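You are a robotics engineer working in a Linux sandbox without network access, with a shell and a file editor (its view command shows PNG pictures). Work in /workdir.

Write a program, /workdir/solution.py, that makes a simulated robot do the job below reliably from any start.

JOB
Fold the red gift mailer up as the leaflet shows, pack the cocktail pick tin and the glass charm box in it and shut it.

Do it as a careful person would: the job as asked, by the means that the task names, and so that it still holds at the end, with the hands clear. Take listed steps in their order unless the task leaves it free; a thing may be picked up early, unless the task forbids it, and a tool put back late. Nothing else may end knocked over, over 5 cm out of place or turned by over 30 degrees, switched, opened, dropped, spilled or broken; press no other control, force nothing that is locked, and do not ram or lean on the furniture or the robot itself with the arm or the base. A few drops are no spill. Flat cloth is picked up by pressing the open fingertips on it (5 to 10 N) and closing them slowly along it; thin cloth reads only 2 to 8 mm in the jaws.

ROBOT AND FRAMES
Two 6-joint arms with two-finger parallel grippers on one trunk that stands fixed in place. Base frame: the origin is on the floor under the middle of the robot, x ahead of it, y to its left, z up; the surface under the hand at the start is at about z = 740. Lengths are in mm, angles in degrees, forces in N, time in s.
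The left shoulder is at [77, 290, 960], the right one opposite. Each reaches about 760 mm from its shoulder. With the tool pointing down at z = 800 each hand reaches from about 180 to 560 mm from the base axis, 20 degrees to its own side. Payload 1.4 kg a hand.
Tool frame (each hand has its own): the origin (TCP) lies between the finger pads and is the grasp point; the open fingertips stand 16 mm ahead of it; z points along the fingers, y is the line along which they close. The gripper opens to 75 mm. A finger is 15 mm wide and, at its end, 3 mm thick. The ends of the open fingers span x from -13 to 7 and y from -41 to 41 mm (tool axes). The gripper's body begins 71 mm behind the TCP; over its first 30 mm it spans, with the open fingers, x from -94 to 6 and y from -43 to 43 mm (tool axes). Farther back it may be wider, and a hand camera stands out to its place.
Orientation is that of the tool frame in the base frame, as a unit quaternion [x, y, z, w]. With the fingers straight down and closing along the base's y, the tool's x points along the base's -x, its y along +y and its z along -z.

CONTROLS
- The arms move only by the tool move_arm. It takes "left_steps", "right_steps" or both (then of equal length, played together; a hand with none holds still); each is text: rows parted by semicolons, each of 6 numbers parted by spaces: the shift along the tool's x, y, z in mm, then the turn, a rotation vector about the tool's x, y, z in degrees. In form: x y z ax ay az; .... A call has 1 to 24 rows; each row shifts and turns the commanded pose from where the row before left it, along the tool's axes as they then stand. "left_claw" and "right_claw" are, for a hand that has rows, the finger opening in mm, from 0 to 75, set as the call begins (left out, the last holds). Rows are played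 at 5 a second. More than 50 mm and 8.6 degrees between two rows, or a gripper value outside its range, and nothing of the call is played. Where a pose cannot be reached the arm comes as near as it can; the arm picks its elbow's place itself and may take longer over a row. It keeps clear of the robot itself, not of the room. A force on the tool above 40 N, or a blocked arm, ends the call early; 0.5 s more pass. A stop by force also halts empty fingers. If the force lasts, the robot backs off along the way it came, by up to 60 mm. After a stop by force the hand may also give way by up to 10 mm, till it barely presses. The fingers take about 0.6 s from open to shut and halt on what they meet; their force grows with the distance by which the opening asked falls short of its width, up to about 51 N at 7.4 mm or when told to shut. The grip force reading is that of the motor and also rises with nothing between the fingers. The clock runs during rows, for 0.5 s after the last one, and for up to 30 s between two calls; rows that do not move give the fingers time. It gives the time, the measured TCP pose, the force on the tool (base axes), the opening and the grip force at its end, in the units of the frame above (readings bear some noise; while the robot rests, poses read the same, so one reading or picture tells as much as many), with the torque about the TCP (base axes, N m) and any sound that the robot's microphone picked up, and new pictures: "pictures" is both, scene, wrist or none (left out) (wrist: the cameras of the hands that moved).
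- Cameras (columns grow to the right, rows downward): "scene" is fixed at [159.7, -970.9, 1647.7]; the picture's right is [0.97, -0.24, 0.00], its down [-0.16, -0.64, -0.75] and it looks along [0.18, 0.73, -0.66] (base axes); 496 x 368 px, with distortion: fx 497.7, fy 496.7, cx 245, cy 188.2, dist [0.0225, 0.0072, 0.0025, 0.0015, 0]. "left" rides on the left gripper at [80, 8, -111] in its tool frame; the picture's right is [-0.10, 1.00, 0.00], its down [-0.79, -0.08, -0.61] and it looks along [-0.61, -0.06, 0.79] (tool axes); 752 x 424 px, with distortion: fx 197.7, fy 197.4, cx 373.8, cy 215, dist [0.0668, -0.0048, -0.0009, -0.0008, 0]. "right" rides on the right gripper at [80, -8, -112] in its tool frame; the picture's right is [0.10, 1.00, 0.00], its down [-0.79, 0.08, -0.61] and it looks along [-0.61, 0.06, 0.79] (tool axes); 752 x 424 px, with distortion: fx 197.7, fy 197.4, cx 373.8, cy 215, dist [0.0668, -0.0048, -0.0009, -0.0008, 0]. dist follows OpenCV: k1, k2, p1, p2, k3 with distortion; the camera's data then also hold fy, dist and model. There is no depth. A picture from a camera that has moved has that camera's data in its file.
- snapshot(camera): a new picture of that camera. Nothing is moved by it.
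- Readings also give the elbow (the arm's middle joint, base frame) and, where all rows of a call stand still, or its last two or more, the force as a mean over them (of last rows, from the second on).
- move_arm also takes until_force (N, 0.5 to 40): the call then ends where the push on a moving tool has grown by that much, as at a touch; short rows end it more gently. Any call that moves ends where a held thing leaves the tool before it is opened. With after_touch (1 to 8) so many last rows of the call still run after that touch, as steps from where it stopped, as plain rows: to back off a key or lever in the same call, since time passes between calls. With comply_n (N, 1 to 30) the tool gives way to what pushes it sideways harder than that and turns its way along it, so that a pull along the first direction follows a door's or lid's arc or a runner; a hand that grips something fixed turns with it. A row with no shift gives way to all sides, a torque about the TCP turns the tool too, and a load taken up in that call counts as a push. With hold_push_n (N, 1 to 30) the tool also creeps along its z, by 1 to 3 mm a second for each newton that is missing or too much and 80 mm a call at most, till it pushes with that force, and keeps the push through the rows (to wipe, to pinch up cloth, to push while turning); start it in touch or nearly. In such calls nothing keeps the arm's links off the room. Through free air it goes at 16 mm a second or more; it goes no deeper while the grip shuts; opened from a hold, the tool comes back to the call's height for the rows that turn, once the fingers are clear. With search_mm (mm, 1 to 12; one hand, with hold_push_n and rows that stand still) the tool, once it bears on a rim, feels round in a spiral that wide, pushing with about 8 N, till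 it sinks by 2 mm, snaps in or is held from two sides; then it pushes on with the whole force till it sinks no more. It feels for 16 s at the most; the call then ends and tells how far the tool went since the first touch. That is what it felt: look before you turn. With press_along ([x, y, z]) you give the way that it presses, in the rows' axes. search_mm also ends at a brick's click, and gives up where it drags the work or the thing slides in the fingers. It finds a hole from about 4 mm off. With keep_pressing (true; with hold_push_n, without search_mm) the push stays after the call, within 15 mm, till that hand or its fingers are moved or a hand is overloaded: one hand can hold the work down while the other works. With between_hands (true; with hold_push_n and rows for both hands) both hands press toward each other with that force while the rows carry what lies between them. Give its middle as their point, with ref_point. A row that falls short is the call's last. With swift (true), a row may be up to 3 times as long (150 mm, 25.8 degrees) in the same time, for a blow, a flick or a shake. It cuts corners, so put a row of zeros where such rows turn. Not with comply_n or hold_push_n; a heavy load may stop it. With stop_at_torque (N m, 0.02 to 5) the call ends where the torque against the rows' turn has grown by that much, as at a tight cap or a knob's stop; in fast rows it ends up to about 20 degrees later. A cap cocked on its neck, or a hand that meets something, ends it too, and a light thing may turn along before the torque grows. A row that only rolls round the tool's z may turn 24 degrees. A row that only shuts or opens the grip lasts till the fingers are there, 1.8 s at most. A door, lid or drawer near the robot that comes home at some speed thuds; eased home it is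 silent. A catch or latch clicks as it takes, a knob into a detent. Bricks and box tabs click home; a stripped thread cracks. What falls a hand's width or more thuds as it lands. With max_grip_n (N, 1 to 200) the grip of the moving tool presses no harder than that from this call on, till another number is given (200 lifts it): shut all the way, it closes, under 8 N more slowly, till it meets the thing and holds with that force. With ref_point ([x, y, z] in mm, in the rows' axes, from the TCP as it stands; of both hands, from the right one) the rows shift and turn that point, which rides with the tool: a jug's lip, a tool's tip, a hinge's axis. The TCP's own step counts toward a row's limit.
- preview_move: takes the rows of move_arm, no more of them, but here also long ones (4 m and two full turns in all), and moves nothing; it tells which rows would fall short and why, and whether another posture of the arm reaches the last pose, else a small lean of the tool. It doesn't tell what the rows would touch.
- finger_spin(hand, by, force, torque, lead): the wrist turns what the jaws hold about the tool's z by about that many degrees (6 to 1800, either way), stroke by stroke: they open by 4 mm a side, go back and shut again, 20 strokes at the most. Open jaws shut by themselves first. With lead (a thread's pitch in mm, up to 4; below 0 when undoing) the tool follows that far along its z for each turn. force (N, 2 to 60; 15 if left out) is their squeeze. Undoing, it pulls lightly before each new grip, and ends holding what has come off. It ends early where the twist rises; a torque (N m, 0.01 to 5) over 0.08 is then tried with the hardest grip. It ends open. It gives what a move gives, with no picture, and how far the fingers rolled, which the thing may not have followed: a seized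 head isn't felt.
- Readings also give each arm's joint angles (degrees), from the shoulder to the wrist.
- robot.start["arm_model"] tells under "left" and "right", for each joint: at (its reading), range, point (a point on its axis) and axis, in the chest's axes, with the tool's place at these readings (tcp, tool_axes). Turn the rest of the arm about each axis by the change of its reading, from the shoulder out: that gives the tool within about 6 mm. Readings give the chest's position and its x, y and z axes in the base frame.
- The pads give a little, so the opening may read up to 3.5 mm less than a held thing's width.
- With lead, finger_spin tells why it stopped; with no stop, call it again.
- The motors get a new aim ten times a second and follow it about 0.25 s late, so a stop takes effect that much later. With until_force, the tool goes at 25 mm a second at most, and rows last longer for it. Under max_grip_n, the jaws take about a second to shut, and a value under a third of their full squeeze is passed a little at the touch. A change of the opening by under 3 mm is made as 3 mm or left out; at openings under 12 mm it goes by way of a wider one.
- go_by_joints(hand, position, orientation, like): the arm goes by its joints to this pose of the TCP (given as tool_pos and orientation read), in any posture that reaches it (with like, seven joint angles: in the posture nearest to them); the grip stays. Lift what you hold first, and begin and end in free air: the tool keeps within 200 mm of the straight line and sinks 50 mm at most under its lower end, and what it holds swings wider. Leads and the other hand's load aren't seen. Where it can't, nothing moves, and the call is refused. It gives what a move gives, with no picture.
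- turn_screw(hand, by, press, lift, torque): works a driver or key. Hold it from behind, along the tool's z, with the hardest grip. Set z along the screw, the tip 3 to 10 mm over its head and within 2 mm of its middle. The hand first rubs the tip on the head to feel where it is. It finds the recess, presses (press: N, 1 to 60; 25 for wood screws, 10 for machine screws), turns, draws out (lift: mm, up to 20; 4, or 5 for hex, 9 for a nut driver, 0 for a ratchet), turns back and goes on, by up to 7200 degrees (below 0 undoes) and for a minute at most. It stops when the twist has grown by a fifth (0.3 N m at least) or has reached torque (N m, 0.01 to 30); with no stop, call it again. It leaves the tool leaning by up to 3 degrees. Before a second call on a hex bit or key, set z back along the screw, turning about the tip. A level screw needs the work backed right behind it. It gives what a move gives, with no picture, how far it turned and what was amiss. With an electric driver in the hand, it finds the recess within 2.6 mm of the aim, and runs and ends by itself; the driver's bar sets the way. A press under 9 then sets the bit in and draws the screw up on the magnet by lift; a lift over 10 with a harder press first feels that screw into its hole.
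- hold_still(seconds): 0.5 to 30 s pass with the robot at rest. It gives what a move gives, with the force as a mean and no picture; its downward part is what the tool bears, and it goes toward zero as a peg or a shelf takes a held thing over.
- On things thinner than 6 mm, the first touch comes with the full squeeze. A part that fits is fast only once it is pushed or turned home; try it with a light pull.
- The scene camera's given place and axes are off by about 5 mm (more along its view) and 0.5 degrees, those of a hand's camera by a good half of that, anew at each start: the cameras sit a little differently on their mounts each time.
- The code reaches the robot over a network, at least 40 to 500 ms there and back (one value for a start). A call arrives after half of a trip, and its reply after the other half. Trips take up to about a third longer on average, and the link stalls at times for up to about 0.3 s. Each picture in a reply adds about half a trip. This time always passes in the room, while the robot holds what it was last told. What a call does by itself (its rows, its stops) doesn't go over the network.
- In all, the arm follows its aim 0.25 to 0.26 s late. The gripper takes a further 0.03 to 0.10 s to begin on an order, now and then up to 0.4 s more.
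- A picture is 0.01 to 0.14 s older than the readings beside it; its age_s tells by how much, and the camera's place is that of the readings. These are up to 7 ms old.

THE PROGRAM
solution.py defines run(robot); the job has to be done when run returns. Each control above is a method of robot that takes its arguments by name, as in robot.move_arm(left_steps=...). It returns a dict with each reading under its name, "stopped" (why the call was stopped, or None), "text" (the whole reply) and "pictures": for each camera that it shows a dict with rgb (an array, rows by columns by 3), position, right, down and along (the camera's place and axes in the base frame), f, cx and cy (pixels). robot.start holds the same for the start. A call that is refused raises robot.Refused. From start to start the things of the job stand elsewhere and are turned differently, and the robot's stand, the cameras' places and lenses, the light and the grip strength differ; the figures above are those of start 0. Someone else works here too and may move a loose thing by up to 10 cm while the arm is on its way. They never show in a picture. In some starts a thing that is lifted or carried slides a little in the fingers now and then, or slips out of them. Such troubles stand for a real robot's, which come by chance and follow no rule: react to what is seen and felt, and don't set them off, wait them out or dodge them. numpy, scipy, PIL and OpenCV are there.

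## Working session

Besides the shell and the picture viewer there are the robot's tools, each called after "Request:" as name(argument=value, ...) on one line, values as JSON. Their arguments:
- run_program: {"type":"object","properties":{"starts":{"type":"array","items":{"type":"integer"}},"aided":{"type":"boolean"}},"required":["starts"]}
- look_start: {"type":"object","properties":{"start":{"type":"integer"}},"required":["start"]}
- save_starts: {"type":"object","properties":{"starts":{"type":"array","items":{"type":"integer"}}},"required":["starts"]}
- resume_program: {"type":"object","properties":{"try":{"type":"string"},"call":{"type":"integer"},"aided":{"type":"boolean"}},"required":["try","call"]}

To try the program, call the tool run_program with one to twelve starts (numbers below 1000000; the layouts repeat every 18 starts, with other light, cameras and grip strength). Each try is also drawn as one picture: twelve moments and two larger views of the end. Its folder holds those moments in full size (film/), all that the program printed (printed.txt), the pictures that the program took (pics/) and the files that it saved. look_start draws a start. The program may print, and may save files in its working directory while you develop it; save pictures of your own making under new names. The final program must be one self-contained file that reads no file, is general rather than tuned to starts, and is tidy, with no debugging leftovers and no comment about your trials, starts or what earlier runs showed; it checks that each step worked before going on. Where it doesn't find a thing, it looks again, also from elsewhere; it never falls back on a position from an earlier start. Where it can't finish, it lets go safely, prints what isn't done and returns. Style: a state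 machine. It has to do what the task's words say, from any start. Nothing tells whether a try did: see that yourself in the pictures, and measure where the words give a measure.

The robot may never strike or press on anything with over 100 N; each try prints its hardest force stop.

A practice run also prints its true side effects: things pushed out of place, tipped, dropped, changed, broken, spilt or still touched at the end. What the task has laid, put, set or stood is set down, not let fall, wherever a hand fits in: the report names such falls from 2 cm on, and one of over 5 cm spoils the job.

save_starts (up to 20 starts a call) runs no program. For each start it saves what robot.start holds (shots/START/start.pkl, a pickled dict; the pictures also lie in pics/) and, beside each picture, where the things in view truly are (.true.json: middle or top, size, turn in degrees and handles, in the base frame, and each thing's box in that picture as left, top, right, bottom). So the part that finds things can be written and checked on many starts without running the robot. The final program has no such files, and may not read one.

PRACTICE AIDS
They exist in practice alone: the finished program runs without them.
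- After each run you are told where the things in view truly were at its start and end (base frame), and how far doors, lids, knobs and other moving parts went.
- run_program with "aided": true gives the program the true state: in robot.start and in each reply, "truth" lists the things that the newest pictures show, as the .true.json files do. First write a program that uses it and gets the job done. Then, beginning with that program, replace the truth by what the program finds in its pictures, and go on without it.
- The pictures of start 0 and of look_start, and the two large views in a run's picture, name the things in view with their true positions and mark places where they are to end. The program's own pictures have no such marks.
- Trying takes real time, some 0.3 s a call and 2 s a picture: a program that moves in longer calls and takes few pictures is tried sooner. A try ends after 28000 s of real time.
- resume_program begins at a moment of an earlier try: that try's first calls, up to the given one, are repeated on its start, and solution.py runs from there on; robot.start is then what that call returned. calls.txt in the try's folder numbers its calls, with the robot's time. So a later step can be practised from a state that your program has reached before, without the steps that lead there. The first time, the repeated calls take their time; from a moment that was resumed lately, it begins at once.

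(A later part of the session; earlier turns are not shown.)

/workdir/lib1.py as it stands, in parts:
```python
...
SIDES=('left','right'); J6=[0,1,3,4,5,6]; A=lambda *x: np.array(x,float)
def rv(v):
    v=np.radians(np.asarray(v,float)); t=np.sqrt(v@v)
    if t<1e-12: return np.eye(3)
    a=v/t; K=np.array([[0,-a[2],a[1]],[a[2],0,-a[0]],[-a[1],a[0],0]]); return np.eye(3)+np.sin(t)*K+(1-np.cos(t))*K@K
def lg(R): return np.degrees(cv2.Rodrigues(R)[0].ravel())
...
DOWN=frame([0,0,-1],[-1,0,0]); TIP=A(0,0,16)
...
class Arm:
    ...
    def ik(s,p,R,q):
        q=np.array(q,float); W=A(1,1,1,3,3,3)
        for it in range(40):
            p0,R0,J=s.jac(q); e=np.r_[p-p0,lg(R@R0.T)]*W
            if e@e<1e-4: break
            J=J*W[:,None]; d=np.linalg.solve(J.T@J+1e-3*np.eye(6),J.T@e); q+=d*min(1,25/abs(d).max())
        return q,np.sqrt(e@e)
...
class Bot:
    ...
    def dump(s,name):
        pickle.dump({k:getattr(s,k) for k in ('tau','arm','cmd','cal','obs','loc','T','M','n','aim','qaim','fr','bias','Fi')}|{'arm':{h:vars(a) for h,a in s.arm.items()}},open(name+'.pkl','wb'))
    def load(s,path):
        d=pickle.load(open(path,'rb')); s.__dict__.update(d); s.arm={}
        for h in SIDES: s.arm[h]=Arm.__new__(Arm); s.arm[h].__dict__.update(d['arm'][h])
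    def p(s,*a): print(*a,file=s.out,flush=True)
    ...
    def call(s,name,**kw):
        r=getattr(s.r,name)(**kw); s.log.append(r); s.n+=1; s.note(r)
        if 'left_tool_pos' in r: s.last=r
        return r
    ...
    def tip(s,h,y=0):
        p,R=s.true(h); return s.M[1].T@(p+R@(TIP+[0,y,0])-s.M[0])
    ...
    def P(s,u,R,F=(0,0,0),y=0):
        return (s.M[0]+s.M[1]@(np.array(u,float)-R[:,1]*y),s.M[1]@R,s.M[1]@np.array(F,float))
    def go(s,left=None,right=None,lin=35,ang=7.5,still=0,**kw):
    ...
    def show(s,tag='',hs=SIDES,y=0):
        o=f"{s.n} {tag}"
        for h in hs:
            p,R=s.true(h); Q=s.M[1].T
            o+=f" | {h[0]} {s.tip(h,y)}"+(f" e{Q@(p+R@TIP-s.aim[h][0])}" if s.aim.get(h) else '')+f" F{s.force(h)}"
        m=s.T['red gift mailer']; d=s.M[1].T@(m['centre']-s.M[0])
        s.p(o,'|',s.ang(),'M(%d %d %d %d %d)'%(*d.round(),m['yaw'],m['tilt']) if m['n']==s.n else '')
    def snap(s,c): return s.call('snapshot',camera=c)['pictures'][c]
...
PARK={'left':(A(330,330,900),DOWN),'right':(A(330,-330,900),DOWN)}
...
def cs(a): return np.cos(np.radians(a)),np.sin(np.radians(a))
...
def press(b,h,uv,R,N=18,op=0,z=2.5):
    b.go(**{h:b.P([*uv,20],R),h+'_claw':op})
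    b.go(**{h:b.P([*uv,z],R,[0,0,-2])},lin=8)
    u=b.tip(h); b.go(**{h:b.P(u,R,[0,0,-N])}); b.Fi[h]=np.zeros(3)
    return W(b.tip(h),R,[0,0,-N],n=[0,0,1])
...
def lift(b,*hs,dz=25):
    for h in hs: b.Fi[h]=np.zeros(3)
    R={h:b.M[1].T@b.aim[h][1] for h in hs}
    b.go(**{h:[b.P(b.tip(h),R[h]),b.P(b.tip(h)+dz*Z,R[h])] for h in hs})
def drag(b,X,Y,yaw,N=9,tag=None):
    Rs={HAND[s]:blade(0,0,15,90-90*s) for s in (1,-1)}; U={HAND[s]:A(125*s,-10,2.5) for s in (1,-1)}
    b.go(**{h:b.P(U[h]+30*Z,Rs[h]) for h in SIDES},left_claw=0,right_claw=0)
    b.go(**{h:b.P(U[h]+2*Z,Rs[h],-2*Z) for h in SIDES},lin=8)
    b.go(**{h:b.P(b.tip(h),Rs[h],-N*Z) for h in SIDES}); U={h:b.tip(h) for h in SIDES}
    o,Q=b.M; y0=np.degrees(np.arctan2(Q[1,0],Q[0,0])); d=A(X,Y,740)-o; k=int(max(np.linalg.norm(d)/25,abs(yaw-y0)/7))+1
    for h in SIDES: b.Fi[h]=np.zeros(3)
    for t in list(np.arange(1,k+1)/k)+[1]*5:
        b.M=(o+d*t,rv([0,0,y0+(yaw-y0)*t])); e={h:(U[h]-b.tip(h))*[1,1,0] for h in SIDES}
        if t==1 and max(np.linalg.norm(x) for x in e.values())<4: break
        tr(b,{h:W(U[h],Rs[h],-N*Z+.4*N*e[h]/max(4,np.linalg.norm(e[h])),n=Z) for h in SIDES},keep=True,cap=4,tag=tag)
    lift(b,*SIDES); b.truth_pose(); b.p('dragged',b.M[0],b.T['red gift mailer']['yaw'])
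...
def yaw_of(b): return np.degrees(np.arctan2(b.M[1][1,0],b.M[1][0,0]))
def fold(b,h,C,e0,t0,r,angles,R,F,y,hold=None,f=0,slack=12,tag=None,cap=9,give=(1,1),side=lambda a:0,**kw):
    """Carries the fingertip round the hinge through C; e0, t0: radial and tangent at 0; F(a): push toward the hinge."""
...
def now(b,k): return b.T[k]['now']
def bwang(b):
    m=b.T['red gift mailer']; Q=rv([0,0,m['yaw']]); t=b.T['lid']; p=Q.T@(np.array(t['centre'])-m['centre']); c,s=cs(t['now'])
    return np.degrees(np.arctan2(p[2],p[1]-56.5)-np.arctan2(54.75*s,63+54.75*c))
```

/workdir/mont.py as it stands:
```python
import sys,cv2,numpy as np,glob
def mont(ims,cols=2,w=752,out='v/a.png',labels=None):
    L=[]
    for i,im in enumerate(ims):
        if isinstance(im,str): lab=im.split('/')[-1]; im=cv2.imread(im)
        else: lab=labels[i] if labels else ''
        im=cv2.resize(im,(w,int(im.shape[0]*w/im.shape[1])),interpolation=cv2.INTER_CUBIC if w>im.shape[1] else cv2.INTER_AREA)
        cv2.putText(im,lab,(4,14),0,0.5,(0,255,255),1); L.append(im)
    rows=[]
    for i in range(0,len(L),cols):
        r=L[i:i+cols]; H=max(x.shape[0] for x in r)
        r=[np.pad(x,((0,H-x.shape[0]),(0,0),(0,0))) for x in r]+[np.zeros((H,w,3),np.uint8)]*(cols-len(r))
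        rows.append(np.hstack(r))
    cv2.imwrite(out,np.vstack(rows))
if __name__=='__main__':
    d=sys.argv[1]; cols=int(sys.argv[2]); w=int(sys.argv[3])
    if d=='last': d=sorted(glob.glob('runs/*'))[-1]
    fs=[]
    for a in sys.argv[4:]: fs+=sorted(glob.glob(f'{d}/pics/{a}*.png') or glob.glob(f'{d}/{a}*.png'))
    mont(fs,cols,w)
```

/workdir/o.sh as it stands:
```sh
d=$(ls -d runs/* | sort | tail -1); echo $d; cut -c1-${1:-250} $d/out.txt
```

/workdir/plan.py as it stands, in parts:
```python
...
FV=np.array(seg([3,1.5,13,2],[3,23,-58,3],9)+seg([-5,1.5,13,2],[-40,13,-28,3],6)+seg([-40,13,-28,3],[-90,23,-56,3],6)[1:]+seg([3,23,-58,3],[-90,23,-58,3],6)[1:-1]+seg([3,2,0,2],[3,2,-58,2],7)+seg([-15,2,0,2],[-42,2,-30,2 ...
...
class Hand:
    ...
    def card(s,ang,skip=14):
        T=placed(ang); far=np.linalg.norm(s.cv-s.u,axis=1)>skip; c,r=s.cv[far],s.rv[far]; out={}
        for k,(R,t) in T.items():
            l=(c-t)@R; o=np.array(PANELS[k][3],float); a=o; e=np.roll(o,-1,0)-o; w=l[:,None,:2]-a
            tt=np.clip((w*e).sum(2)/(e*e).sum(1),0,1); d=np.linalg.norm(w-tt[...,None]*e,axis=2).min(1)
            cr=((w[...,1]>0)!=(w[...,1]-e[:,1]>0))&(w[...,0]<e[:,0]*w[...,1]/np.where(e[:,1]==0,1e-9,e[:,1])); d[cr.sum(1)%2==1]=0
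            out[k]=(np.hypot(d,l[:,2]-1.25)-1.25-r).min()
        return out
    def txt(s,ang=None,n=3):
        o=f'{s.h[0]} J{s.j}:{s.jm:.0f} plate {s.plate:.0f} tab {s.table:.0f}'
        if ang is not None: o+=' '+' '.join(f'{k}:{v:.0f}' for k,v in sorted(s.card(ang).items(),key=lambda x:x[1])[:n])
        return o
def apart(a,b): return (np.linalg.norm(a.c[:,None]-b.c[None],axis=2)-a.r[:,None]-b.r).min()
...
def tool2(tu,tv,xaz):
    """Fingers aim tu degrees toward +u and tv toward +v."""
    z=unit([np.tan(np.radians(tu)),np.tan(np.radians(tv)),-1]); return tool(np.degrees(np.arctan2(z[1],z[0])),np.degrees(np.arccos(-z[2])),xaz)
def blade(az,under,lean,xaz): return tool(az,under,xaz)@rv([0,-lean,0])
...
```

Request:
resume_program(try="runs/039_start10", call=79, aided=true)

```text
start 10: the program ran to its end; ended at 177 s after 31 calls; force stops 0; side effects: gift box is still touched; picture: runs/041_start10/film.png
truly, at the start (base frame, mm): red gift mailer middle [364.0, 6.0, 741.0], turned -83.0 degrees; cocktail pick tin middle [413.0, 258.0, 749.0], turned -40.0 degrees; red gift mailer inside top [368.0, 6.0, 743.0], turned -83.0 degrees; glass charm box middle [423.0, -311.0, 750.0], turned -116.0 degrees; red gift mailer left wall top middle [344.0, 165.0, 741.0], turned to 0.0 degrees (shut 90.0, open 0.0); red gift mailer left inner wall middle [340.0, 199.0, 741.0], turned to 0.0 degrees (shut 90.0, open 0.0); red gift mailer right front ear middle [293.0, -119.0, 741.0], turned to -0.0 degrees (shut 90.0, open 0.0); red gift mailer left outer wall middle [349.0, 130.0, 741.0], turned to -0.0 degrees (shut 90.0, open 0.0); red gift mailer right outer wall middle [380.0, -118.0, 741.0], turned to -0.0 degrees (shut 90.0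, open 0.0); red gift mailer right wall top middle [384.0, -153.0, 741.0], turned to 0.0 degrees (shut 90.0, open 0.0); red gift mailer right inner wall middle [389.0, -187.0, 741.0], turned to 0.0 degrees (shut 90.0, open 0.0); red gift mailer left back ear middle [436.0, 131.0, 741.0], turned to 0.0 degrees (shut 90.0, open 0.0); red gift mailer left front ear middle [264.0, 109.0, 741.0], turned to -0.0 degrees (shut 90.0, open 0.0); red gift mailer front wall middle [277.0, -5.0, 741.0], turned to 0.0 degrees (shut 90.0, open 0.0); red gift mailer right back ear middle [465.0, -97.0, 741.0], turned to 0.0 degrees (shut 90.0, open 0.0); red gift mailer left lid wing middle [525.0, 132.0, 741.0], turned to 0.0 degrees (shut 90.0, open 0.0)
truly, at the end (base frame, mm): red gift mailer middle [394.0, -2.0, 741.0], turned -85.0 degrees; cocktail pick tin middle [417.0, 263.0, 749.0], turned -34.0 degrees; red gift mailer inside top [398.0, -2.0, 743.0], turned -85.0 degrees; glass charm box middle [423.0, -311.0, 750.0], turned -116.0 degrees; red gift mailer left outer wall middle [383.0, 122.0, 742.0], turned to 0.6 degrees (shut 90.0, open 0.0); red gift mailer front wall middle [307.0, -10.0, 744.0], turned to 3.9 degrees (shut 90.0, open 0.0); red gift mailer back wall middle [479.0, 6.0, 756.0], turned to 26.6 degrees (shut 90.0, open 0.0); red gift mailer right front ear middle [319.0, -125.0, 744.0], turned to 0.0 degrees (shut 90.0, open 0.0); red gift mailer left back ear middle [467.0, 120.0, 755.0], turned to 0.0 degrees (shut 90.0, open 0.0); red gift mailer left front ear middle [297.0, 104.0, 744.0], turned to 0.0 degrees (shut 90.0, open 0.0); red gift mailer left wall top middle [379.0, 157.0, 742.0], turned to 0.2 degrees (shut 90.0, open 0.0); red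 gift mailer right outer wall middle [406.0, -127.0, 742.0], turned to 0.0 degrees (shut 90.0, open 0.0); red gift mailer left inner wall middle [376.0, 191.0, 743.0], turned to 0.0 degrees (shut 90.0, open 0.0); red gift mailer right wall top middle [409.0, -161.0, 742.0], turned to 0.3 degrees (shut 90.0, open 0.0); red gift mailer lid middle [554.0, 13.0, 797.0], turned to 3.5 degrees (shut 90.0, open 0.0); red gift mailer left lid wing middle [544.0, 117.0, 799.0], turned to 4.5 degrees (shut 90.0, open 0.0)
truly, parts that move: red gift mailer left wall top turns from 90 (shut) to 0 (open) degrees: 0 at the start, 0 to 0.2 on the way, 0.2 at the end; red gift mailer left inner wall turns from 90 (shut) to 0 (open) degrees: 0 at the start, 0 to 0 on the way, 0 at the end; red gift mailer right front ear turns from 90 (shut) to 0 (open) degrees: -0 at the start, -0 to -0 on the way, 0 at the end; red gift mailer left outer wall turns from 90 (shut) to 0 (open) degrees: -0 at the start, -0 to 0.6 on the way, 0.6 at the end; red gift mailer right outer wall turns from 90 (shut) to 0 (open) degrees: -0 at the start, -0 to 0.1 on the way, 0 at the end; red gift mailer right wall top turns from 90 (shut) to 0 (open) degrees: 0 at the start, 0 to 0.3 on the way, 0.3 at the end; red gift mailer right inner wall turns from 90 (shut) to 0 (open) degrees: 0 at the start, 0 to 0 on the way, 0 at the end; red gift mailer left back ear turns from 90 (shut) to 0 (open) degrees: 0 at the start, 0 to 0 on the way, 0 at the end
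```

```bash
cd /workdir && sh o.sh; python3 mont.py last 2 640 '1[0-9][0-9]_'
```

```text
runs/041_start10
85 down | r [  50.2 -131.8   11.7] e[ 2.2 -0.7 -2.4] F[-1.   2.3 -3.3] | bw=28 llw=4 l=3 tf=0 M(0 0 2 -90 0)
86 rock | l [-41.  100.4  15. ] e[-1.   3.   2.5] F[ 0.7  0.1 -1. ] | bw=26 llw=4 l=3 tf=0 M(0 2 17 -89 15)
87 in | r [  45.  -102.1   16. ] e[-2.5  0.7  3.3] F[-2.1  4.9 -9. ] | bw=26 llw=4 l=3 tf=0 M(0 2 17 -89 15)
88 let | r [  45.1 -101.9   16.2] e[-2.5  0.9  3.5] F[-2.   4.7 -8.7] | bw=26 llw=4 l=3 tf=0 M(0 2 17 -89 16)
90 over | l [-40.2  -2.5  19. ] e[-0.2 -2.5 -3. ] F[ 0.3  0.1 -2.1] | bw=26 fw=0 l=3 M(0 1 14 -89 13)
91 press | l [-39.1  -0.3   1. ] e[ 0.9 -0.3 -2. ] F[  0.2  -0.3 -27.8] | bw=26 fw=8 llw=4 low=0 l=3 M(3 9 1 -85 0)
93 fw 22: 18 r+5.5 x-4.5 f5.0 bw=26 fw=12 llw=4 low=0 l=3 M(3 9 1 y5 t0)
94 fw 35: 48 r+1.9 x+4.7 f2.8 bw=26 fw=3 llw=4 low=0 l=3 M(3 9 1 y5 t0)
95 fw 50: 77 r+8.7 x+11.1 f0.3 bw=26 fw=3 llw=4 low=0 l=3 M(3 9 1 y5 t0)
96 fw 65: 70 r+7.1 x+2.8 f-0.3 bw=26 fw=3 llw=4 low=0 l=3 M(3 9 1 y5 t0)
97 fw 80: 80 r+5.8 x+1.0 f-0.3 bw=26 fw=3 low=0 l=3 M(3 9 1 y5 t0)
98 fw 95: 95 r+5.4 x+1.0 f-0.4 bw=26 fw=3 low=0 l=3 M(3 9 1 y5 t0)
99 fw 110: 110 r+5.2 x+1.0 f-0.4 bw=26 fw=3 low=0 M(3 9 1 y5 t0)
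100 fw 125: 124 r+4.6 x+0.8 f0.5 bw=26 fw=3 low=0 M(3 9 1 y5 t0)
101 fw 138: 135 r+7.5 x+1.5 f2.9 bw=26 fw=3 low=0 M(3 9 1 y5 t0)
102 fw 146: 142 r+13.2 x+2.0 f7.0 bw=26 fw=3 low=0 M(3 9 1 y5 t0)
105 held | r [45.9 -6.9 39.5] e[-1.6  6.2  9.4] F[-1.8  5.3 -8.8] | bw=26 fw=3 low=0 M(3 9 1 -85 0)
106 fw 125: 122 r+0.9 x+1.3 f1.0 bw=26 fw=3 low=0 M(3 9 1 y5 t0)
107 fw 100: 103 r+6.3 x+2.7 f-0.4 bw=26 fw=3 low=0 M(3 9 1 y5 t0)
108 fw 75: 74 r+2.1 x+2.2 f-0.2 bw=26 fw=3 low=0 l=3 M(3 9 1 y5 t0)
109 fw 60: 59 r+2.2 x-0.1 f-0.1 bw=26 fw=3 llw=4 low=0 l=3 M(3 9 1 y5 t0)
110 rest | r [ 48.1 -83.2  46.8] e[ 0.1 -1.7  1.4] F[ 0.9 -1.4  2.8] | bw=26 fw=3 llw=4 low=0 l=3 M(3 9 1 -85 0)
```

```bash
cd /workdir && cut -c1-170 runs/034_start10/out.txt; cut -c1-170 runs/035_start10/out.txt | head -12; cat e17.py; cut -c1-150 runs/033_start10/out.txt | head -50
```

```text
73 hold | l [-201.5    4.9    4.1] e[-1.4 -0.5 -1.3] F[  0.    0.  -24.3] | r [ 92.9 211.4  68.8] e[-3.1 -0.6  0.8] F[-0.6  0.7 -1.5] | bw=28 llw=4 l=3 tf=0 M(0 0 2 -90 0
74 bw 38: 38 r-0.5 x+0.7 f0.7 bw=35 llw=4 l=4 rlw=2 tf=0 M(0 0 2 y0 t0)
75 bw 50: 49 r-1.3 x+1.0 f1.2 bw=45 llw=4 l=6 rlw=3 tf=0 M(0 0 2 y0 t0)
76 bw 62: 62 r-2.5 x+1.9 f1.0 bw=57 llw=4 l=8 rlw=4 tf=0 M(0 0 2 y0 t0)
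77 bw 75: 75 r-3.6 x+1.5 f1.0 bw=69 llw=4 l=9 rlw=6 tf=0 M(0 0 2 y0 t0)
78 bw 90: 90 r-3.8 x+1.2 f0.9 bw=83 llw=4 l=10 rlw=7 tf=0 M(0 0 2 y0 t0)
79 bw 102: 102 r-1.3 x+1.1 f1.0 bw=96 llw=4 l=10 rlw=4 tf=0 M(0 0 2 y0 t0)
80 bw 114: 114 r-1.7 x-0.4 f0.9 llw=4 l=10 rlw=4 tf=0 M(0 0 2 y0 t0)
81 bw 125: 125 r-0.5 x-1.7 f0.9 llw=4 l=10 rlw=4 tf=0 M(0 0 2 y0 t0)
82 slide 125: 126 r-1.7 x-0.9 f0.7 bw=123 llw=4 l=9 rlw=1 tf=0 M(0 0 2 y0 t0)
83 slide 125: 126 r-1.8 x-0.4 f0.7 bw=124 llw=4 l=8 rlw=1 tf=0 M(0 0 2 y0 t0)
84 slide 125: 123 r-2.3 x+0.0 f1.1 bw=123 llw=4 l=6 rlw=1 M(0 0 2 y0 t0)
85 bw 132: 132 r-3.2 x+0.1 f1.1 bw=133 llw=4 l=6 rlw=1 M(0 0 2 y0 t0)
86 bw 140: 133 r-7.6 x-1.6 f2.8 bw=135 lbe=-1 llw=4 l=6 rbe=-1 rlw=1 M(0 0 2 y0 t0)
87 bw 146: 136 r-8.4 x-3.0 f6.1 bw=137 lbe=-3 llw=4 l=6 rbe=-3 rlw=1 M(0 0 1 y0 t0)
88 bw 150: 139 r-9.0 x-3.9 f10.1 bw=141 lbe=-7 llw=4 l=6 rbe=-7 rlw=1 M(0 0 1 y0 t0)
90 bw 135: 133 r-2.2 x-0.3 f1.4 bw=135 lbe=-3 llw=4 l=6 rbe=-3 rlw=1 M(0 0 2 y0 t0)
91 bw 120: 123 r-0.4 x+0.4 f0.9 bw=124 lbe=-1 llw=4 l=6 rbe=-1 rlw=1 M(0 0 2 y0 t0)
92 bw 105: 108 r-1.6 x+1.3 f0.6 bw=108 lbe=-1 l=5 rbe=-1 rlw=1 tf=0 M(0 0 2 y0 t0)
93 rest | l [-201.4    5.4    4.8] e[0.1 0.5 0.7] F[  1.5   1.1 -26.1] | r [172.6  88.5 129.6] e[ 2.6  3.5 -0.4] F[0.2 0.3 1.3] | lbe=-1 llw=4 l=5 rbe=-1 rlw=1 M(0 0 2 -9
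bw 76.55857731910163
press 5 [54.2  0.3 56.9] bw 138.8 bw=138 lbe=-4 llw=4 l=8 rbe=-4 rlw=1 M(0 0 2 y0 t0)
held 15 [54.8 -3.1 55.7] bw 141.3 bw=141 lbe=-10 llw=4 l=8 rbe=-10 rlw=1 M(0 0 2 y0 t0)
rest 82.9 lbe=0 llw=4 l=5 rbe=0 rlw=1
rest 82.9 lbe=0 llw=4 l=5 rbe=0 rlw=1
press 5 [55.4  2.3 56.3] bw 138.6 bw=138 lbe=-4 llw=4 l=8 rbe=-4 rlw=1 M(0 0 1 y0 t0)
held 30 [54.7 -3.5 54.3] bw 142.4 bw=142 lbe=-13 llw=4 l=8 rbe=-13 rlw=1 M(0 0 1 y0 t0)
rest 84.4 llw=4 l=5 rlw=1
rest 84.4 llw=4 l=5 rlw=1
press 10 [ 52.6 -14.8  56.1] bw 140.7 bw=141 lbe=-7 l=24 rbe=-7 rlw=1 M(0 -1 1 y0 t0)
held 30 [ 58.3 -31.   49. ] bw 148.3 bw=148 lbe=-28 l=22 rbe=-28 rlw=1 M(0 -1 2 y0 t0)
rest 89.7 lbe=-13 llw=4 l=9 rbe=-13 rlw=1
@guard
def run(b):
    b.load('/workdir/runs/004_start10/s0.pkl')
    b.snap('scene'); drag(b,300,0,-90,tag='drag'); b.dump('s0'); b.p('calls',b.n)
    sg=-1; h,g=HAND[sg],HAND[-sg]; az=270-19*sg; RH=blade(0,0,25,90+90*sg); d=A(*cs(az),0)
    b.go(**{g:b.P([0,-10,30],RH),h:b.P([sg*105,222,50],blade(az,7,10,90-109*sg)),g+'_claw':50,h+'_claw':60},pictures='scene')
    H=press(b,g,(0,-10),RH,op=50)
    for lean,un in ((0,7),(12,7),(25,7),(25,3),(25,14)):
        R=blade(az,un,lean,90-109*sg); y=yo(R,az,60); E=A(sg*108,210,0); z0=low(R)
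        b.go(**{h:b.P(E-8*d+20*Z,R,y=y)})
        b.settle(h,E-7*d+(z0+5)*Z,R,y=y,n=1)
        b.go(**{h:b.P(E-6*d+z0*Z,R,-4*Z,y)},lin=3,still=1); z0=b.tip(h,y)[2]; o=f'lean {lean} {un}:'
        for f,fz in ((0,4),(1,3),(2,3),(3,3),(4,3),(5,3),(6,3),(6,1)):
            b.go(**{h:b.P(E+z0*Z,R,f*d-fz*Z,y)},lin=3); t=b.tip(h,y); o+=' (%.1f %.1f)'%((t-E)@d,t[2])
        b.p(o,b.ang(),b.mp())
        if un==7: b.snap(h)
        b.go(**{h:[b.P(b.tip(h,y)-2*d,R,y=y),b.P(E-8*d+20*Z,R,y=y)]})
61 clear | l [-189.3   20.5   80.4] e[0.7 0.5 0.4] F[ 0.1  0.5 -1.7] | r [124.9 -12.4  39.5] e[-0.1 -2.4 -0.5] F[0.8 0.1 1.3] | bw=30 M(-1 0 1 -87 0)
dragged [351.   0. 740.] -90.0
calls 68
72 hold | l [-201.2    4.2    4.4] e[-1.5 -0.2 -1.1] F[ -0.2   0.  -23.6] | r [ 94.2 182.   73.7] e[-3.3  2.5 -0.5] F[-0.1  0.2 -1.1] | bw=28 llw=4 l=
73 bw 40: 39 r-0.1 x+1.1 f1.2 bw=36 llw=4 l=4 tf=0 M(0 0 2 y0 t0)
74 bw 50: 49 r-5.4 x+1.2 f1.5 bw=46 l=6 tf=0 M(0 0 2 y0 t0)
75 bw 60: 61 r-8.8 x+3.4 f1.0 bw=56 l=7 rlw=3 tf=-1 M(0 0 2 y0 t0)
76 bw 70: 69 r-6.2 x+1.0 f1.3 bw=63 lfe=0 low=0 l=7 rlw=5 tf=-3 M(0 0 3 y0 t1)
77 bw 80: 78 r-3.6 x-0.6 f1.9 bw=71 lfe=1 low=1 l=7 rlw=7 tf=-5 M(0 0 4 y0 t1)
78 bw 90: 92 r-7.8 x+2.2 f1.3 lfe=1 llw=4 l=9 rlw=7 tf=0 M(0 0 2 y0 t0)
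79 bw 100: 100 r-2.3 x+0.4 f1.2 lfe=1 llw=4 low=1 l=9 rlw=7 tf=0 M(0 0 4 y0 t1)
80 bw 110: 108 r-3.0 x+0.7 f1.6 lfe=1 llw=4 low=1 l=9 rlw=8 tf=0 M(0 0 3 y0 t1)
81 bw 120: 116 r-2.3 x-0.7 f2.6 lfe=1 llw=4 low=1 l=6 rlw=15 tf=-4 M(0 0 4 y0 t1)
82 bw 130: 130 r-1.3 x+5.8 f2.7 lfe=1 llw=4 l=3 rlw=28 tf=-7 M(0 0 2 y0 t0)
83 bw 140: 143 r+3.2 x+7.6 f0.4 lfe=1 llw=4 l=9 rlw=28 M(0 0 2 y0 t0)
84 bw 150: 150 r+1.5 x+6.9 f0.4 lbe=-1 lfe=1 llw=4 l=15 rlw=33 M(0 0 2 y0 t0)
85 bw 158: 158 r-0.4 x+5.4 f1.1 lbe=-4 llw=4 l=24 rlw=37 M(0 0 2 y0 t0)
86 bw 165: 164 r-4.0 x+4.4 f2.7 lbe=-7 llw=4 l=33 rlw=40 M(0 0 2 y0 t0)
88 bw 150: 152 r+0.5 x+7.0 f-1.0 lbe=-4 lfe=1 llw=4 l=20 rlw=30 M(0 0 2 y0 t0)
89 bw 130: 128 r-1.6 x+0.9 f0.1 lbe=-1 lfe=1 llw=4 low=0 l=18 rbe=-1 rlw=18 M(0 0 3 y0 t1)
90 bw 110: 110 r-2.0 x+2.7 f-0.0 lbe=-1 lfe=1 llw=4 l=17 rbe=-1 rlw=18 M(0 0 2 y0 t1)
91 bw 90: 92 r-0.8 x+3.2 f-0.5 bw=96 lbe=-1 lfe=1 llw=4 l=16 rbe=-1 rlw=18 M(0 0 2 y0 t0)
92 bw 75: 78 r+3.8 x+3.1 f-1.5 bw=80 lbe=-1 lfe=1 llw=4 l=23 rbe=-1 rlw=12 tf=5 M(0 0 1 y0 t0)
93 rest | l [-201.2    4.2    4.7] e[-0.  -0.   0.3] F[  0.8   0.3 -24.8] | r [168.1  58.1 158.2] e[-0.5 -1.7 -0.9] F[ 0.4 -0.2  1.7] | lbe=-1 lfe=1 l
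lbe=-1 lfe=1 llw=4 l=13 rbe=-1 rlw=13 tf=1
lbe=-1 lfe=1 llw=4 l=13 rbe=-1 rlw=13 tf=1
lbe=-1 lfe=1 llw=4 l=13 rbe=-1 rlw=13 tf=1
```

```bash
cd /workdir && cat > st.py <<'E'
KEY={'fw':'front wall','bw':'back wall','l':'lid','tf':'tuck flap'}
for _k,_s in (('l','left'),('r','right')):
    for _a,_b in (('fe','front ear'),('be','back ear'),('ow','outer wall'),('wt','wall top'),('iw','inner wall'),('lw','lid wing')): KEY[_k+_a]=_s+' '+_b
def angs(b): return {k:b.T[n]['now'] for k,n in KEY.items() if n in b.T}
def allang(b): return ' '.join(f"{k}={b.T[n]['now']:.0f}{'' if b.T[n]['n']==b.n else '?'}" for k,n in KEY.items() if n in b.T and abs(b.T[n]['now'])>1)
def backwall2(b):
    h,g='right','left'; R=tool2(-45,0,-20); y=0; RH=blade(0,0,35,180); bw=now(b,'back wall')
    pt=lambda u,r,a,c=(62,-18):A(u,c[0]+r*cs(a)[0],c[1]+r*cs(a)[1])
    p0=pt(96,156,bw+3)
    b.go(left=b.P([-198,10,30],RH),right=[b.P([190,60,90],R),b.P(p0+[75,10,5],R),b.P(p0+[0,14,-6],R)],left_claw=50,right_claw=0)
    H=press(b,g,(-198,10),RH,N=20,op=50,z=6)
    f=fold(b,h,A(94,62,-18),(0,1,0),Z,156,np.arange(90,bw+9,-13)[::-1],R,lambda a:np.interp(a,[50,80],[2,0]),y,(g,H),f=.5,give=(.5,0))
    f=fold(b,h,A(94,60,0),(0,1,0),Z,136,(102,114,125),R,0,y,(g,H),f=f,give=(.5,0))
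    for u,r in ((80,120),(65,100),(55,80)): f=fold(b,h,A(u,60,2),(0,1,0),Z,r,(125,),R,1,y,(g,H),f=f*1.15,give=(0,0))
    f=fold(b,h,A(55,58,4),(0,1,0),Z,76,(132,139),R,0,y,(g,H),f=f,tag='bw',give=(.5,0),cap=3)
    b.go(right=b.P(A(55,3,56),R,A(0,-.64,-.77)*6),lin=5); b.call('hold_still',seconds=25); b.p('held',b.tip(h),allang(b))
    b.go(right=[b.P(A(55,14,66),R),b.P(A(70,45,85),R),b.P(A(80,85,85),R),b.P(A(170,85,130),R)],lin=20); lift(b,g); b.p('rest %.1f'%bwang(b),allang(b))
E
cat > t9.py <<'E'
exec(open('plan.py').read())
for X in (385,400):
  for un,ln,xz in ((35,0,180),(35,15,180),(30,20,180)):
    R=blade(90,un,ln,xz)
    for u in ((-40,60,160),(-40,125,130)): print(X,un,ln,Hand('left',A(*u),R,X=X).txt(dict(bw=84 if u[1]<100 else 60,l=5)))
  for un,ln,u in ((30,15,(42,-75,50)),(30,15,(42,-60,55)),(30,15,(42,-66,17)),(0,15,(42,-56,20)),(-20,15,(42,-50,18))):
    print(X,un,ln,Hand('right',A(*u),blade(90,un,ln,0),X=X).txt(dict(bw=84,l=5)))
E
python3 t9.py
```

```text
385 35 0 l J4:56 plate 210 tab 175 l:5 tf:5 llw:39
385 35 0 l J4:59 plate 252 tab 145 l:2 tf:13 llw:37
385 35 15 l J6:62 plate 207 tab 175 tf:6 l:6 llw:35
385 35 15 l J6:58 plate 245 tab 145 l:5 tf:12 llw:32
385 30 20 l J6:61 plate 217 tab 176 tf:5 l:6 llw:34
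385 30 20 l J6:57 plate 261 tab 146 l:4 tf:10 llw:30
385 30 15 r J3:39 plate 52 tab 67 fw:55 base:62 rfe:70
385 30 15 r J3:41 plate 68 tab 72 fw:60 base:62 rfe:74
385 30 15 r J3:39 plate 45 tab 34 fw:22 base:29 rfe:46
385 0 15 r J4:62 plate 124 tab 45 fw:29 base:29 tf:36
385 -20 15 r J4:36 plate 163 tab 39 tf:-29 l:-21 base:25
400 35 0 l J4:55 plate 224 tab 175 l:5 tf:5 llw:39
400 35 0 l J4:57 plate 258 tab 145 l:2 tf:13 llw:37
400 35 15 l J6:61 plate 221 tab 175 tf:6 l:6 llw:35
400 35 15 l J6:57 plate 255 tab 145 l:5 tf:12 llw:32
400 30 20 l J6:60 plate 230 tab 176 tf:5 l:6 llw:34
400 30 20 l J6:56 plate 270 tab 146 l:4 tf:10 llw:30
400 30 15 r J3:41 plate 68 tab 67 fw:55 base:62 rfe:70
400 30 15 r J3:43 plate 83 tab 72 fw:60 base:62 rfe:74
400 30 15 r J3:41 plate 57 tab 34 fw:22 base:29 rfe:46
400 0 15 r J4:61 plate 139 tab 45 fw:29 base:29 tf:34
400 -20 15 r J4:33 plate 178 tab 39 tf:-28 l:-21 base:25
```

```bash
cd /workdir && cat > e23.py <<'E'
@guard
def run(b):
    b.load('/workdir/runs/033_start10/s0.pkl'); b.snap('scene')
    backwall2(b)
    b.go(left=b.P([-150,-10,60],blade(0,0,15,180)),right=b.P([170,-10,110],blade(0,0,15,0)),pictures='scene')
    drag(b,392,0,-90)
    RL=blade(90,33,15,180); h='right'; op=60; u=42; R=blade(90,30,15,0)
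    b.go(left=[b.P([-80,-10,130],RL),b.P([-40,40,165],RL)],right=[b.P([110,-100,100],R),b.P([u,-125,130],R)],left_claw=0,right_claw=op,pictures='both')
    b.dump('s0'); b.p('calls',b.n,allang(b))
    for v,z in ((62,163),(80,156),(100,146),(122,132)):
        b.go(left=b.P([-40,v,z],RL),lin=6); b.show('rock',['left'])
    b.snap('right'); b.snap('scene'); b.show('rock',['left'])
E
cat lib1.py st.py e23.py > solution.py
```

```text
(no output)
```

Request:
resume_program(try="runs/033_start10", call=68, aided=true)

```text
start 10: the program ran to its end; ended at 165 s after 24 calls; force stops 0; side effects: gift box flap is still touched; picture: runs/042_start10/film.png
truly, at the start (base frame, mm): red gift mailer middle [364.0, 6.0, 741.0], turned -83.0 degrees; cocktail pick tin middle [413.0, 258.0, 749.0], turned -40.0 degrees; red gift mailer inside top [368.0, 6.0, 743.0], turned -83.0 degrees; glass charm box middle [423.0, -311.0, 750.0], turned -116.0 degrees; red gift mailer left wall top middle [344.0, 165.0, 741.0], turned to 0.0 degrees (shut 90.0, open 0.0); red gift mailer left inner wall middle [340.0, 199.0, 741.0], turned to 0.0 degrees (shut 90.0, open 0.0); red gift mailer right front ear middle [293.0, -119.0, 741.0], turned to -0.0 degrees (shut 90.0, open 0.0); red gift mailer left outer wall middle [349.0, 130.0, 741.0], turned to -0.0 degrees (shut 90.0, open 0.0); red gift mailer right outer wall middle [380.0, -118.0, 741.0], turned to -0.0 degrees (shut 90.0, open 0.0); red gift mailer right wall top middle [384.0, -153.0, 741.0], turned to 0.0 degrees (shut 90.0, open 0.0); red gift mailer right inner wall middle [389.0, -187.0, 741.0], turned to 0.0 degrees (shut 90.0, open 0.0); red gift mailer left back ear middle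 [436.0, 131.0, 741.0], turned to 0.0 degrees (shut 90.0, open 0.0); red gift mailer left front ear middle [264.0, 109.0, 741.0], turned to -0.0 degrees (shut 90.0, open 0.0); red gift mailer front wall middle [277.0, -5.0, 741.0], turned to 0.0 degrees (shut 90.0, open 0.0); red gift mailer right back ear middle [465.0, -97.0, 741.0], turned to 0.0 degrees (shut 90.0, open 0.0); red gift mailer left lid wing middle [525.0, 132.0, 741.0], turned to 0.0 degrees (shut 90.0, open 0.0)
truly, at the end (base frame, mm): red gift mailer middle [352.0, -8.0, 742.0], turned -91.0 degrees; cocktail pick tin middle [413.0, 258.0, 749.0], turned -40.0 degrees; red gift mailer inside top [356.0, -8.0, 743.0], turned -91.0 degrees; glass charm box middle [423.0, -311.0, 750.0], turned -116.0 degrees; red gift mailer left outer wall middle [353.0, 117.0, 742.0], turned to 0.1 degrees (shut 90.0, open 0.0); red gift mailer left wall top middle [354.0, 152.0, 742.0], turned to -0.1 degrees (shut 90.0, open 0.0); red gift mailer right outer wall middle [350.0, -133.0, 742.0], turned to 0.1 degrees (shut 90.0, open 0.0); red gift mailer right wall top middle [350.0, -168.0, 742.0], turned to 0.2 degrees (shut 90.0, open 0.0); red gift mailer left back ear middle [415.0, 106.0, 771.0], turned to -5.4 degrees (shut 90.0, open 0.0); red gift mailer right back ear middle [412.0, -123.0, 771.0], turned to -5.4 degrees (shut 90.0, open 0.0); red gift mailer left inner wall middle [354.0, 186.0, 742.0], turned to 0.1 degrees (shut 90.0, open 0.0); red gift mailer right inner wall middle [349.0, -202.0, 742.0], turned to -0.0 degrees (shut 90.0, open 0.0); red gift mailer right lid wing middle [413.0, -114.0, 859.0], turned to 1.5 degrees (shut 90.0, open 0.0); red gift mailer left lid wing middle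 [414.0, 97.0, 859.0], turned to 4.6 degrees (shut 90.0, open 0.0); red gift mailer left front ear middle [266.0, 108.0, 742.0], turned to 0.8 degrees (shut 90.0, open 0.0); red gift mailer right front ear middle [264.0, -122.0, 742.0], turned to 0.0 degrees (shut 90.0, open 0.0)
truly, parts that move: red gift mailer left wall top turns from 90 (shut) to 0 (open) degrees: 0 at the start, -0.1 to 0.2 on the way, -0.1 at the end; red gift mailer left inner wall turns from 90 (shut) to 0 (open) degrees: 0 at the start, 0 to 0.2 on the way, 0.1 at the end; red gift mailer right front ear turns from 90 (shut) to 0 (open) degrees: -0 at the start, -0 to -0 on the way, 0 at the end; red gift mailer left outer wall turns from 90 (shut) to 0 (open) degrees: -0 at the start, -0 to 0.9 on the way, 0.1 at the end; red gift mailer right outer wall turns from 90 (shut) to 0 (open) degrees: -0 at the start, -0 to 0.1 on the way, 0.1 at the end; red gift mailer right wall top turns from 90 (shut) to 0 (open) degrees: 0 at the start, 0 to 0.2 on the way, 0.2 at the end; red gift mailer right inner wall turns from 90 (shut) to 0 (open) degrees: 0 at the start, 0 to 0 on the way, -0 at the end; red gift mailer left back ear turns from 90 (shut) to 0 (open) degrees: 0 at the start, -17.1 to 0 on the way, -5.4 at the end
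```

```bash
cd /workdir && sh o.sh; cat > lastpics.py <<'E'
import sys,glob
from mont import mont
d=sorted(glob.glob('runs/*'))[-1]; f=sorted(glob.glob(f'{d}/pics/*.png'))[-int(sys.argv[1]):]
mont(f,int(sys.argv[2]) if len(sys.argv)>2 else 2,int(sys.argv[3]) if len(sys.argv)>3 else 640)
E
python3 lastpics.py 4
```

```text
runs/042_start10
85 bw 132: 131 r-3.3 x-0.5 f1.4 bw=132 llw=4 l=6 rlw=1 M(0 0 1 y0 t0)
86 bw 139: 133 r-5.6 x-1.1 f2.8 bw=135 lbe=0 llw=4 l=6 rbe=0 rlw=1 M(0 0 1 y0 t0)
held [56.2 -5.6 53.4] bw=144 l=8 lbe=-17 llw=5 rbe=-17 rlw=1
rest 85.4 bw=144? l=5 lbe=-5 llw=5 rbe=-5 rlw=2
   >> ['the right forearm leant on something, up to 15 N', 'stops so far: 1', 'stopped in row 3 (right hand): the arm was blocked (forearm on something outside); the commanded pose is now the measured one']
HALT
```

View /workdir/runs/042_start10/film.png

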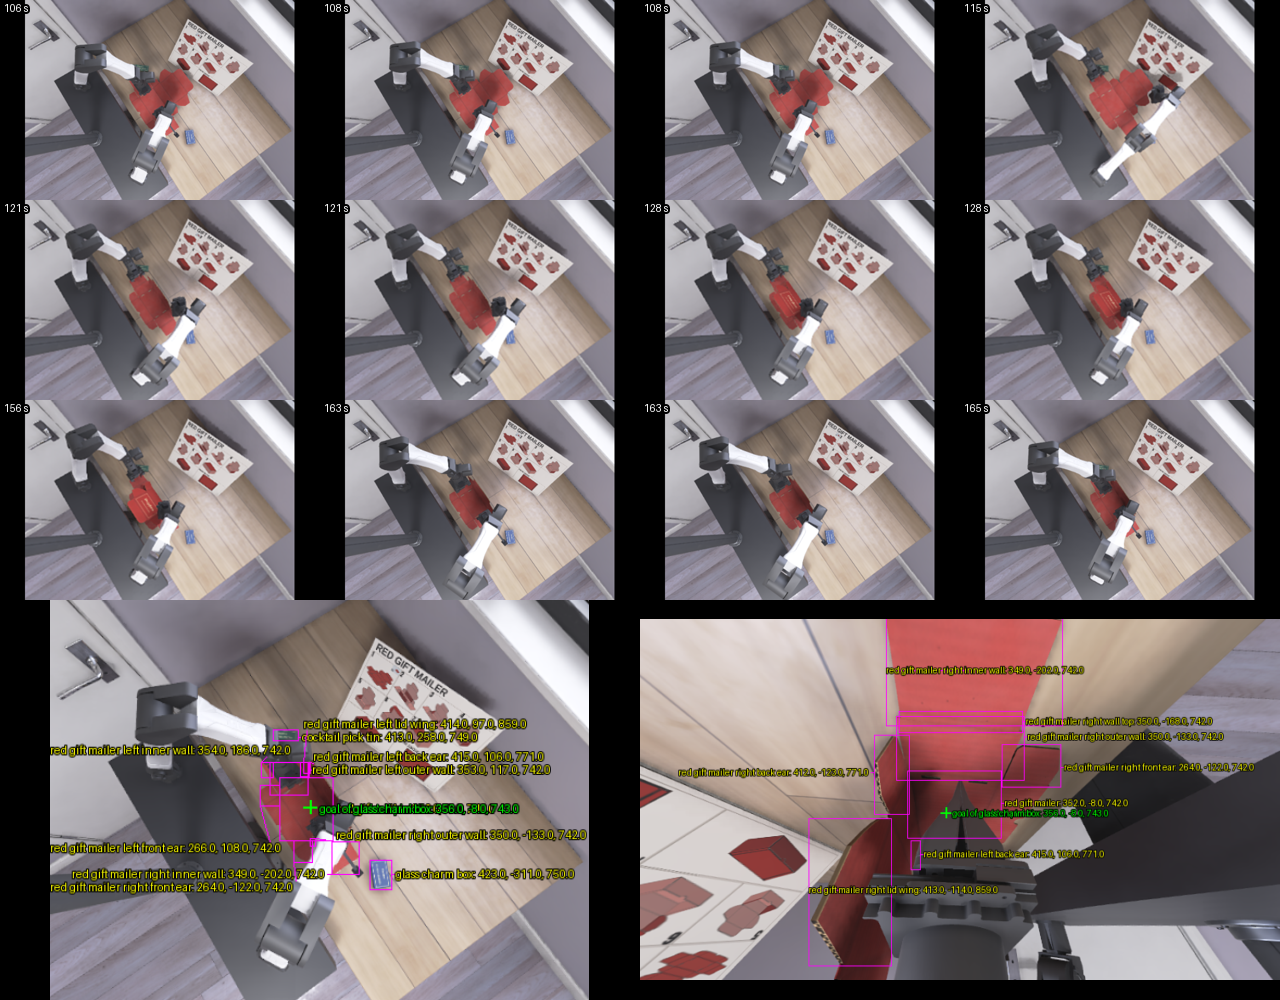

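```bash
cd /workdir && cat > dry.py <<'E'
"""Dry run of stage code: perfect tracking, prints clearances per call."""
import sys
exec(open('plan.py').read())
LAB=['B']*18+['C']*12+['F']*(2*len(FV))+['W']*7
class Dry(Bot):
    def __init__(s,X=392,Y=0,yaw=-90,**card):
        s.M=(A(X,Y,740),rv([0,0,yaw])); s.card=dict(card); s.arm=ARM; s.n=0; s.op={h:0 for h in SIDES}; s.cur={}; s.Fi={h:np.zeros(3) for h in SIDES}; s.skip=(); s.T={}; s.aim={}; s.lim=12; s.last={'text':'','stopped':None}
        for h in SIDES: s.aim[h]=(PARK[h][0],DOWN,np.zeros(3))
    def place(s,h,u,R,op=0): s.aim[h]=s.P(u,R); s.op[h]=op
    def p(s,*a): pass
    def show(s,*a,**k): pass
    def snap(s,c): pass
    def dump(s,n): pass
    def mp(s): return ''
    def ang(s): return ''
    def truth_pose(s): pass
    def call(s,*a,**k): return s.last
    def true(s,h,r=None): p,R,_=s.aim[h]; return p-R@TIP,R
    def q(s,h,r=None): p,R=s.true(h); return ARM[h].ik(p,R,ARM[h].at)[0]
    def force(s,h): return np.zeros(3)
    def exp(s,skip=None,**k):
        s.card.update(k)
        if skip is not None: s.skip=skip.split()
    def settle(s,h,u,R,n=2,tol=1,y=0,**kw): s.go(**{h:s.P(u,R,y=y)},**kw)
    def hand(s,h,p,R,F):
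        o,Q=s.M; return Hand(h,Q.T@(p-o),Q.T@R,s.op[h],0,Q.T@F,X=o[0],Y=o[1],yaw=yaw_of(s))
    def go(s,left=None,right=None,lin=35,ang=7.5,**kw):
        tr={}
        for h,w in (('left',left),('right',right)):
            s.op[h]=kw.get(h+'_claw',s.op[h]); tr[h]=[s.aim[h]]
            for x in ([] if w is None else w if isinstance(w,list) else [w]):
                p,R,F=tr[h][-1]; p1,R1=x[:2]; F1=x[2] if len(x)>2 else np.zeros(3); r=lg(R.T@R1)
                k=max(1,int(np.ceil(max(np.linalg.norm(p1-p)/lin,np.linalg.norm(r)/ang,np.linalg.norm(F1-F)/2.5)-.05)))
                tr[h]+=[(p+(p1-p)*i/k,R@rv(r*i/k),F+(F1-F)*i/k) for i in range(1,k+1)]
            s.aim[h]=tr[h][-1]
        bad={}; n=max(map(len,tr.values())); s.n+=1; H={}
        def put(k,v,lim,i):
            if v<lim and v<bad.get(k,(99,))[0]: bad[k]=(v,i)
        for i in range(n):
            for h in SIDES:
                if i<len(tr[h]):
                    H[h]=x=s.hand(h,*tr[h][i])
                    if len(tr[h])==1: continue
                    put(h[0]+'J%d'%x.j,x.jm,14,i); put(h[0]+':plate',x.plate,22,i); put(h[0]+':table',x.table,6,i)
                    cv,r=x.cv,x.rv
                    for part in 'FBCW':
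                        m=np.array([l==part for l in LAB]); x.cv,x.rv=cv[m],r[m]
                        for k,v in x.card(s.card,skip=20).items():
                            if not (k in s.skip and part=='F'): put(f'{h[0]}{part}:{k}',v,s.lim if part!='F' else 3,i)
                    x.cv,x.rv=cv,r
            put('apart',apart(H['left'],H['right']),20,i)
        f=sys._getframe(1); w=[]
        while f and len(w)<3:
            if f.f_code.co_name not in ('<module>','settle','tr','track'): w.append(f'{f.f_code.co_name}:{f.f_lineno}')
            f=f.f_back
        if bad: print(s.n,'<'.join(w),' '.join(f'{k}={v:.0f}@{i}/{n-1}' for k,(v,i) in bad.items()))
        return s.last
exec(compile(open('st.py').read(),'st','exec'))
def now(b,k): return b.card.get({v:x for x,v in KEY.items()}[k],0)
def allang(b): return ''
def bwang(b): return b.card['bw']
E
echo "Bot.exp=lambda s,*a,**k: None" >> lib1.py
cat > t12.py <<'E'
exec(open('dry.py').read())
b=Dry(351,bw=85,l=5); b.place('right',[170,85,130],tool2(-45,0,-20)); b.place('left',[-198,10,30],blade(0,0,35,180),50)
b.go(left=b.P([-150,-10,60],blade(0,0,15,180)),right=b.P([170,-10,110],blade(0,0,15,0)))
b.go(left=b.P([-125,-10,3],blade(0,0,15,180)),right=b.P([125,-10,3],blade(0,0,15,0)))
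print(len(LAB),len(b.hand('left',*b.aim['left']).cv))
for u,v,ln in ((125,-10,15),(140,-20,20),(140,-20,25),(140,-25,30)):
  for X in (351,392): print(u,v,ln,X,[Hand('right',A(u,v,z),blade(0,0,ln,0),X=X).txt(b.card,1) for z in (3,30)])
E
python3 t12.py
```

```text
2  lW:tf=-16@2/4 lF:low=1@2/4 lW:l=-4@2/4 lW:llw=5@2/4 rW:tf=-16@4/4 rW:l=-4@4/4 rW:rlw=5@4/4
113 113
125 -10 15 351 ['r J3:53 plate 136 tab 28 tf:-16', 'r J3:54 plate 136 tab 55 tf:-11']
125 -10 15 392 ['r J6:57 plate 177 tab 28 tf:-14', 'r J6:57 plate 177 tab 55 tf:-9']
140 -20 20 351 ['r J3:46 plate 126 tab 27 row:13', 'r J3:48 plate 126 tab 54 tf:24']
140 -20 20 392 ['r J6:53 plate 167 tab 27 row:13', 'r J6:53 plate 167 tab 54 tf:26']
140 -20 25 351 ['r J3:44 plate 126 tab 26 row:12', 'r J3:45 plate 126 tab 53 rlw:37']
140 -20 25 392 ['r J6:51 plate 167 tab 26 row:12', 'r J6:51 plate 167 tab 53 rlw:37']
140 -25 30 351 ['r J3:40 plate 121 tab 25 row:11', 'r J3:42 plate 121 tab 52 row:38']
140 -25 30 392 ['r J6:50 plate 162 tab 25 row:11', 'r J6:50 plate 162 tab 52 row:38']
```

```bash
cd /workdir && cat > t12.py <<'E'
exec(open('dry.py').read())
b=Dry(351,bw=85,l=5); b.place('right',[170,85,130],tool2(-45,0,-20)); b.place('left',[-198,10,30],blade(0,0,35,180),50); b.lim=40
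b.go(left=b.P([-150,-10,60],blade(0,0,15,180)),right=b.P([170,-10,110],blade(0,0,15,0)))
L=pickle.load(open('runs/042_start10/log.pkl','rb')); r=L[-1]
for h in SIDES:
    p,R=np.array(r[h+'_tool_pos']),Rot.from_quat(r[h+'_orientation']).as_matrix(); x=b.hand(h,p+R@TIP,R,np.zeros(3)); print(h,x.u,x.txt(b.card)); print(np.c_[x.cv,x.rv][-7:])
print(CX)
E
python3 t12.py
```

```text
1  lB:llw=25@1/5 lB:l=28@3/5 lB:tf=30@3/5 lW:tf=27@3/5
left [-124.7   -3.2   35. ] l J3:57 plate 135 tab 43 tf:-8 l:7 llw:9
[[-132.3   -0.2  222.5   35.4]
 [ -96.7   61.6  232.4   33.5]
 [-117.1   26.2  264.    33.3]
 [-137.5   -9.2  295.6   50.1]
 [-151.9  -34.2  320.1   26.8]
 [-166.3  -59.2  344.6   26.8]
 [-185.6  -92.6  377.2   26.8]]
right [125.7  -3.6  48.6] r J3:55 plate 139 tab 74 tf:5 rlw:24 l:26
[[ 133.8   -9.7  236.    35.4]
 [  97.6   51.4  247.9   33.5]
 [ 118.8   15.6  278.4   33.3]
 [ 140.   -20.3  308.9   50.1]
 [ 155.1  -45.8  332.4   26.8]
 [ 170.2  -71.3  355.9   26.8]
 [ 190.3 -105.4  387.3   26.8]]
[   6.4    5.    25.4  -42.4   16.   -90.1  -61.3   42.8  -96.3  -77.9    3.3   -5.     6.4 -106.6    4.9 -131.8    8.4   83.  -106.6    4.5   98.9 -125.8   35.4   33.5   33.3   26.8   48.1   72.     2.6    0.   161.4
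  794.   859.7]
```

```bash
cd /workdir && sed -i 's/Rs={HAND\[s\]:blade(0,0,15,90-90\*s) for s in (1,-1)}; U={HAND\[s\]:A(125\*s,-10,2.5)/Rs={HAND[s]:blade(0,0,22,90-90*s) for s in (1,-1)}; U={HAND[s]:A(140*s,-22,3)/' lib1.py && cat > e23.py <<'E'
def go23(b):
    b.go(left=b.P([-170,-20,60],blade(0,0,22,180)),right=b.P([170,-20,110],blade(0,0,22,0)),pictures='scene')
    drag(b,392,0,-90)
    RL=blade(90,33,15,180); h='right'; op=60; u=42; R=blade(90,30,15,0)
    b.go(left=[b.P([-120,-20,130],RL),b.P([-40,40,165],RL)],right=[b.P([130,-100,100],R),b.P([u,-125,130],R)],left_claw=0,right_claw=op,pictures='both')
    b.dump('s0'); b.p('calls',b.n,allang(b))
    for v,z in ((62,163),(80,156),(100,146),(122,132)):
        b.exp(bw=90-np.degrees(np.arctan2(v-56,z)))
        b.go(left=b.P([-40,v,z],RL),lin=6); b.show('rock',['left'])
    b.snap('right'); b.snap('scene'); b.show('rock',['left'])
@guard
def run(b):
    b.load('/workdir/runs/033_start10/s0.pkl'); b.snap('scene')
    backwall2(b); go23(b)
E
cat > t12.py <<'E'
exec(open('dry.py').read()); exec(compile(open('e23.py').read(),'e','exec'))
b=Dry(351,bw=85,l=5); b.place('right',[170,85,130],tool2(-45,0,-20)); b.place('left',[-198,10,30],blade(0,0,35,180),50)
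b.T={'red gift mailer':{'yaw':-90}}
go23(b)
E
python3 t12.py; cat lib1.py st.py e23.py > solution.py
```

```text
9 go23:9 lF:tf=-3@4/4
10 go23:9 lF:l=0@4/4 lF:tf=-2@4/4
11 go23:9 lF:l=-2@4/4 lF:tf=-0@4/4
12 go23:9 lF:l=1@5/5
```

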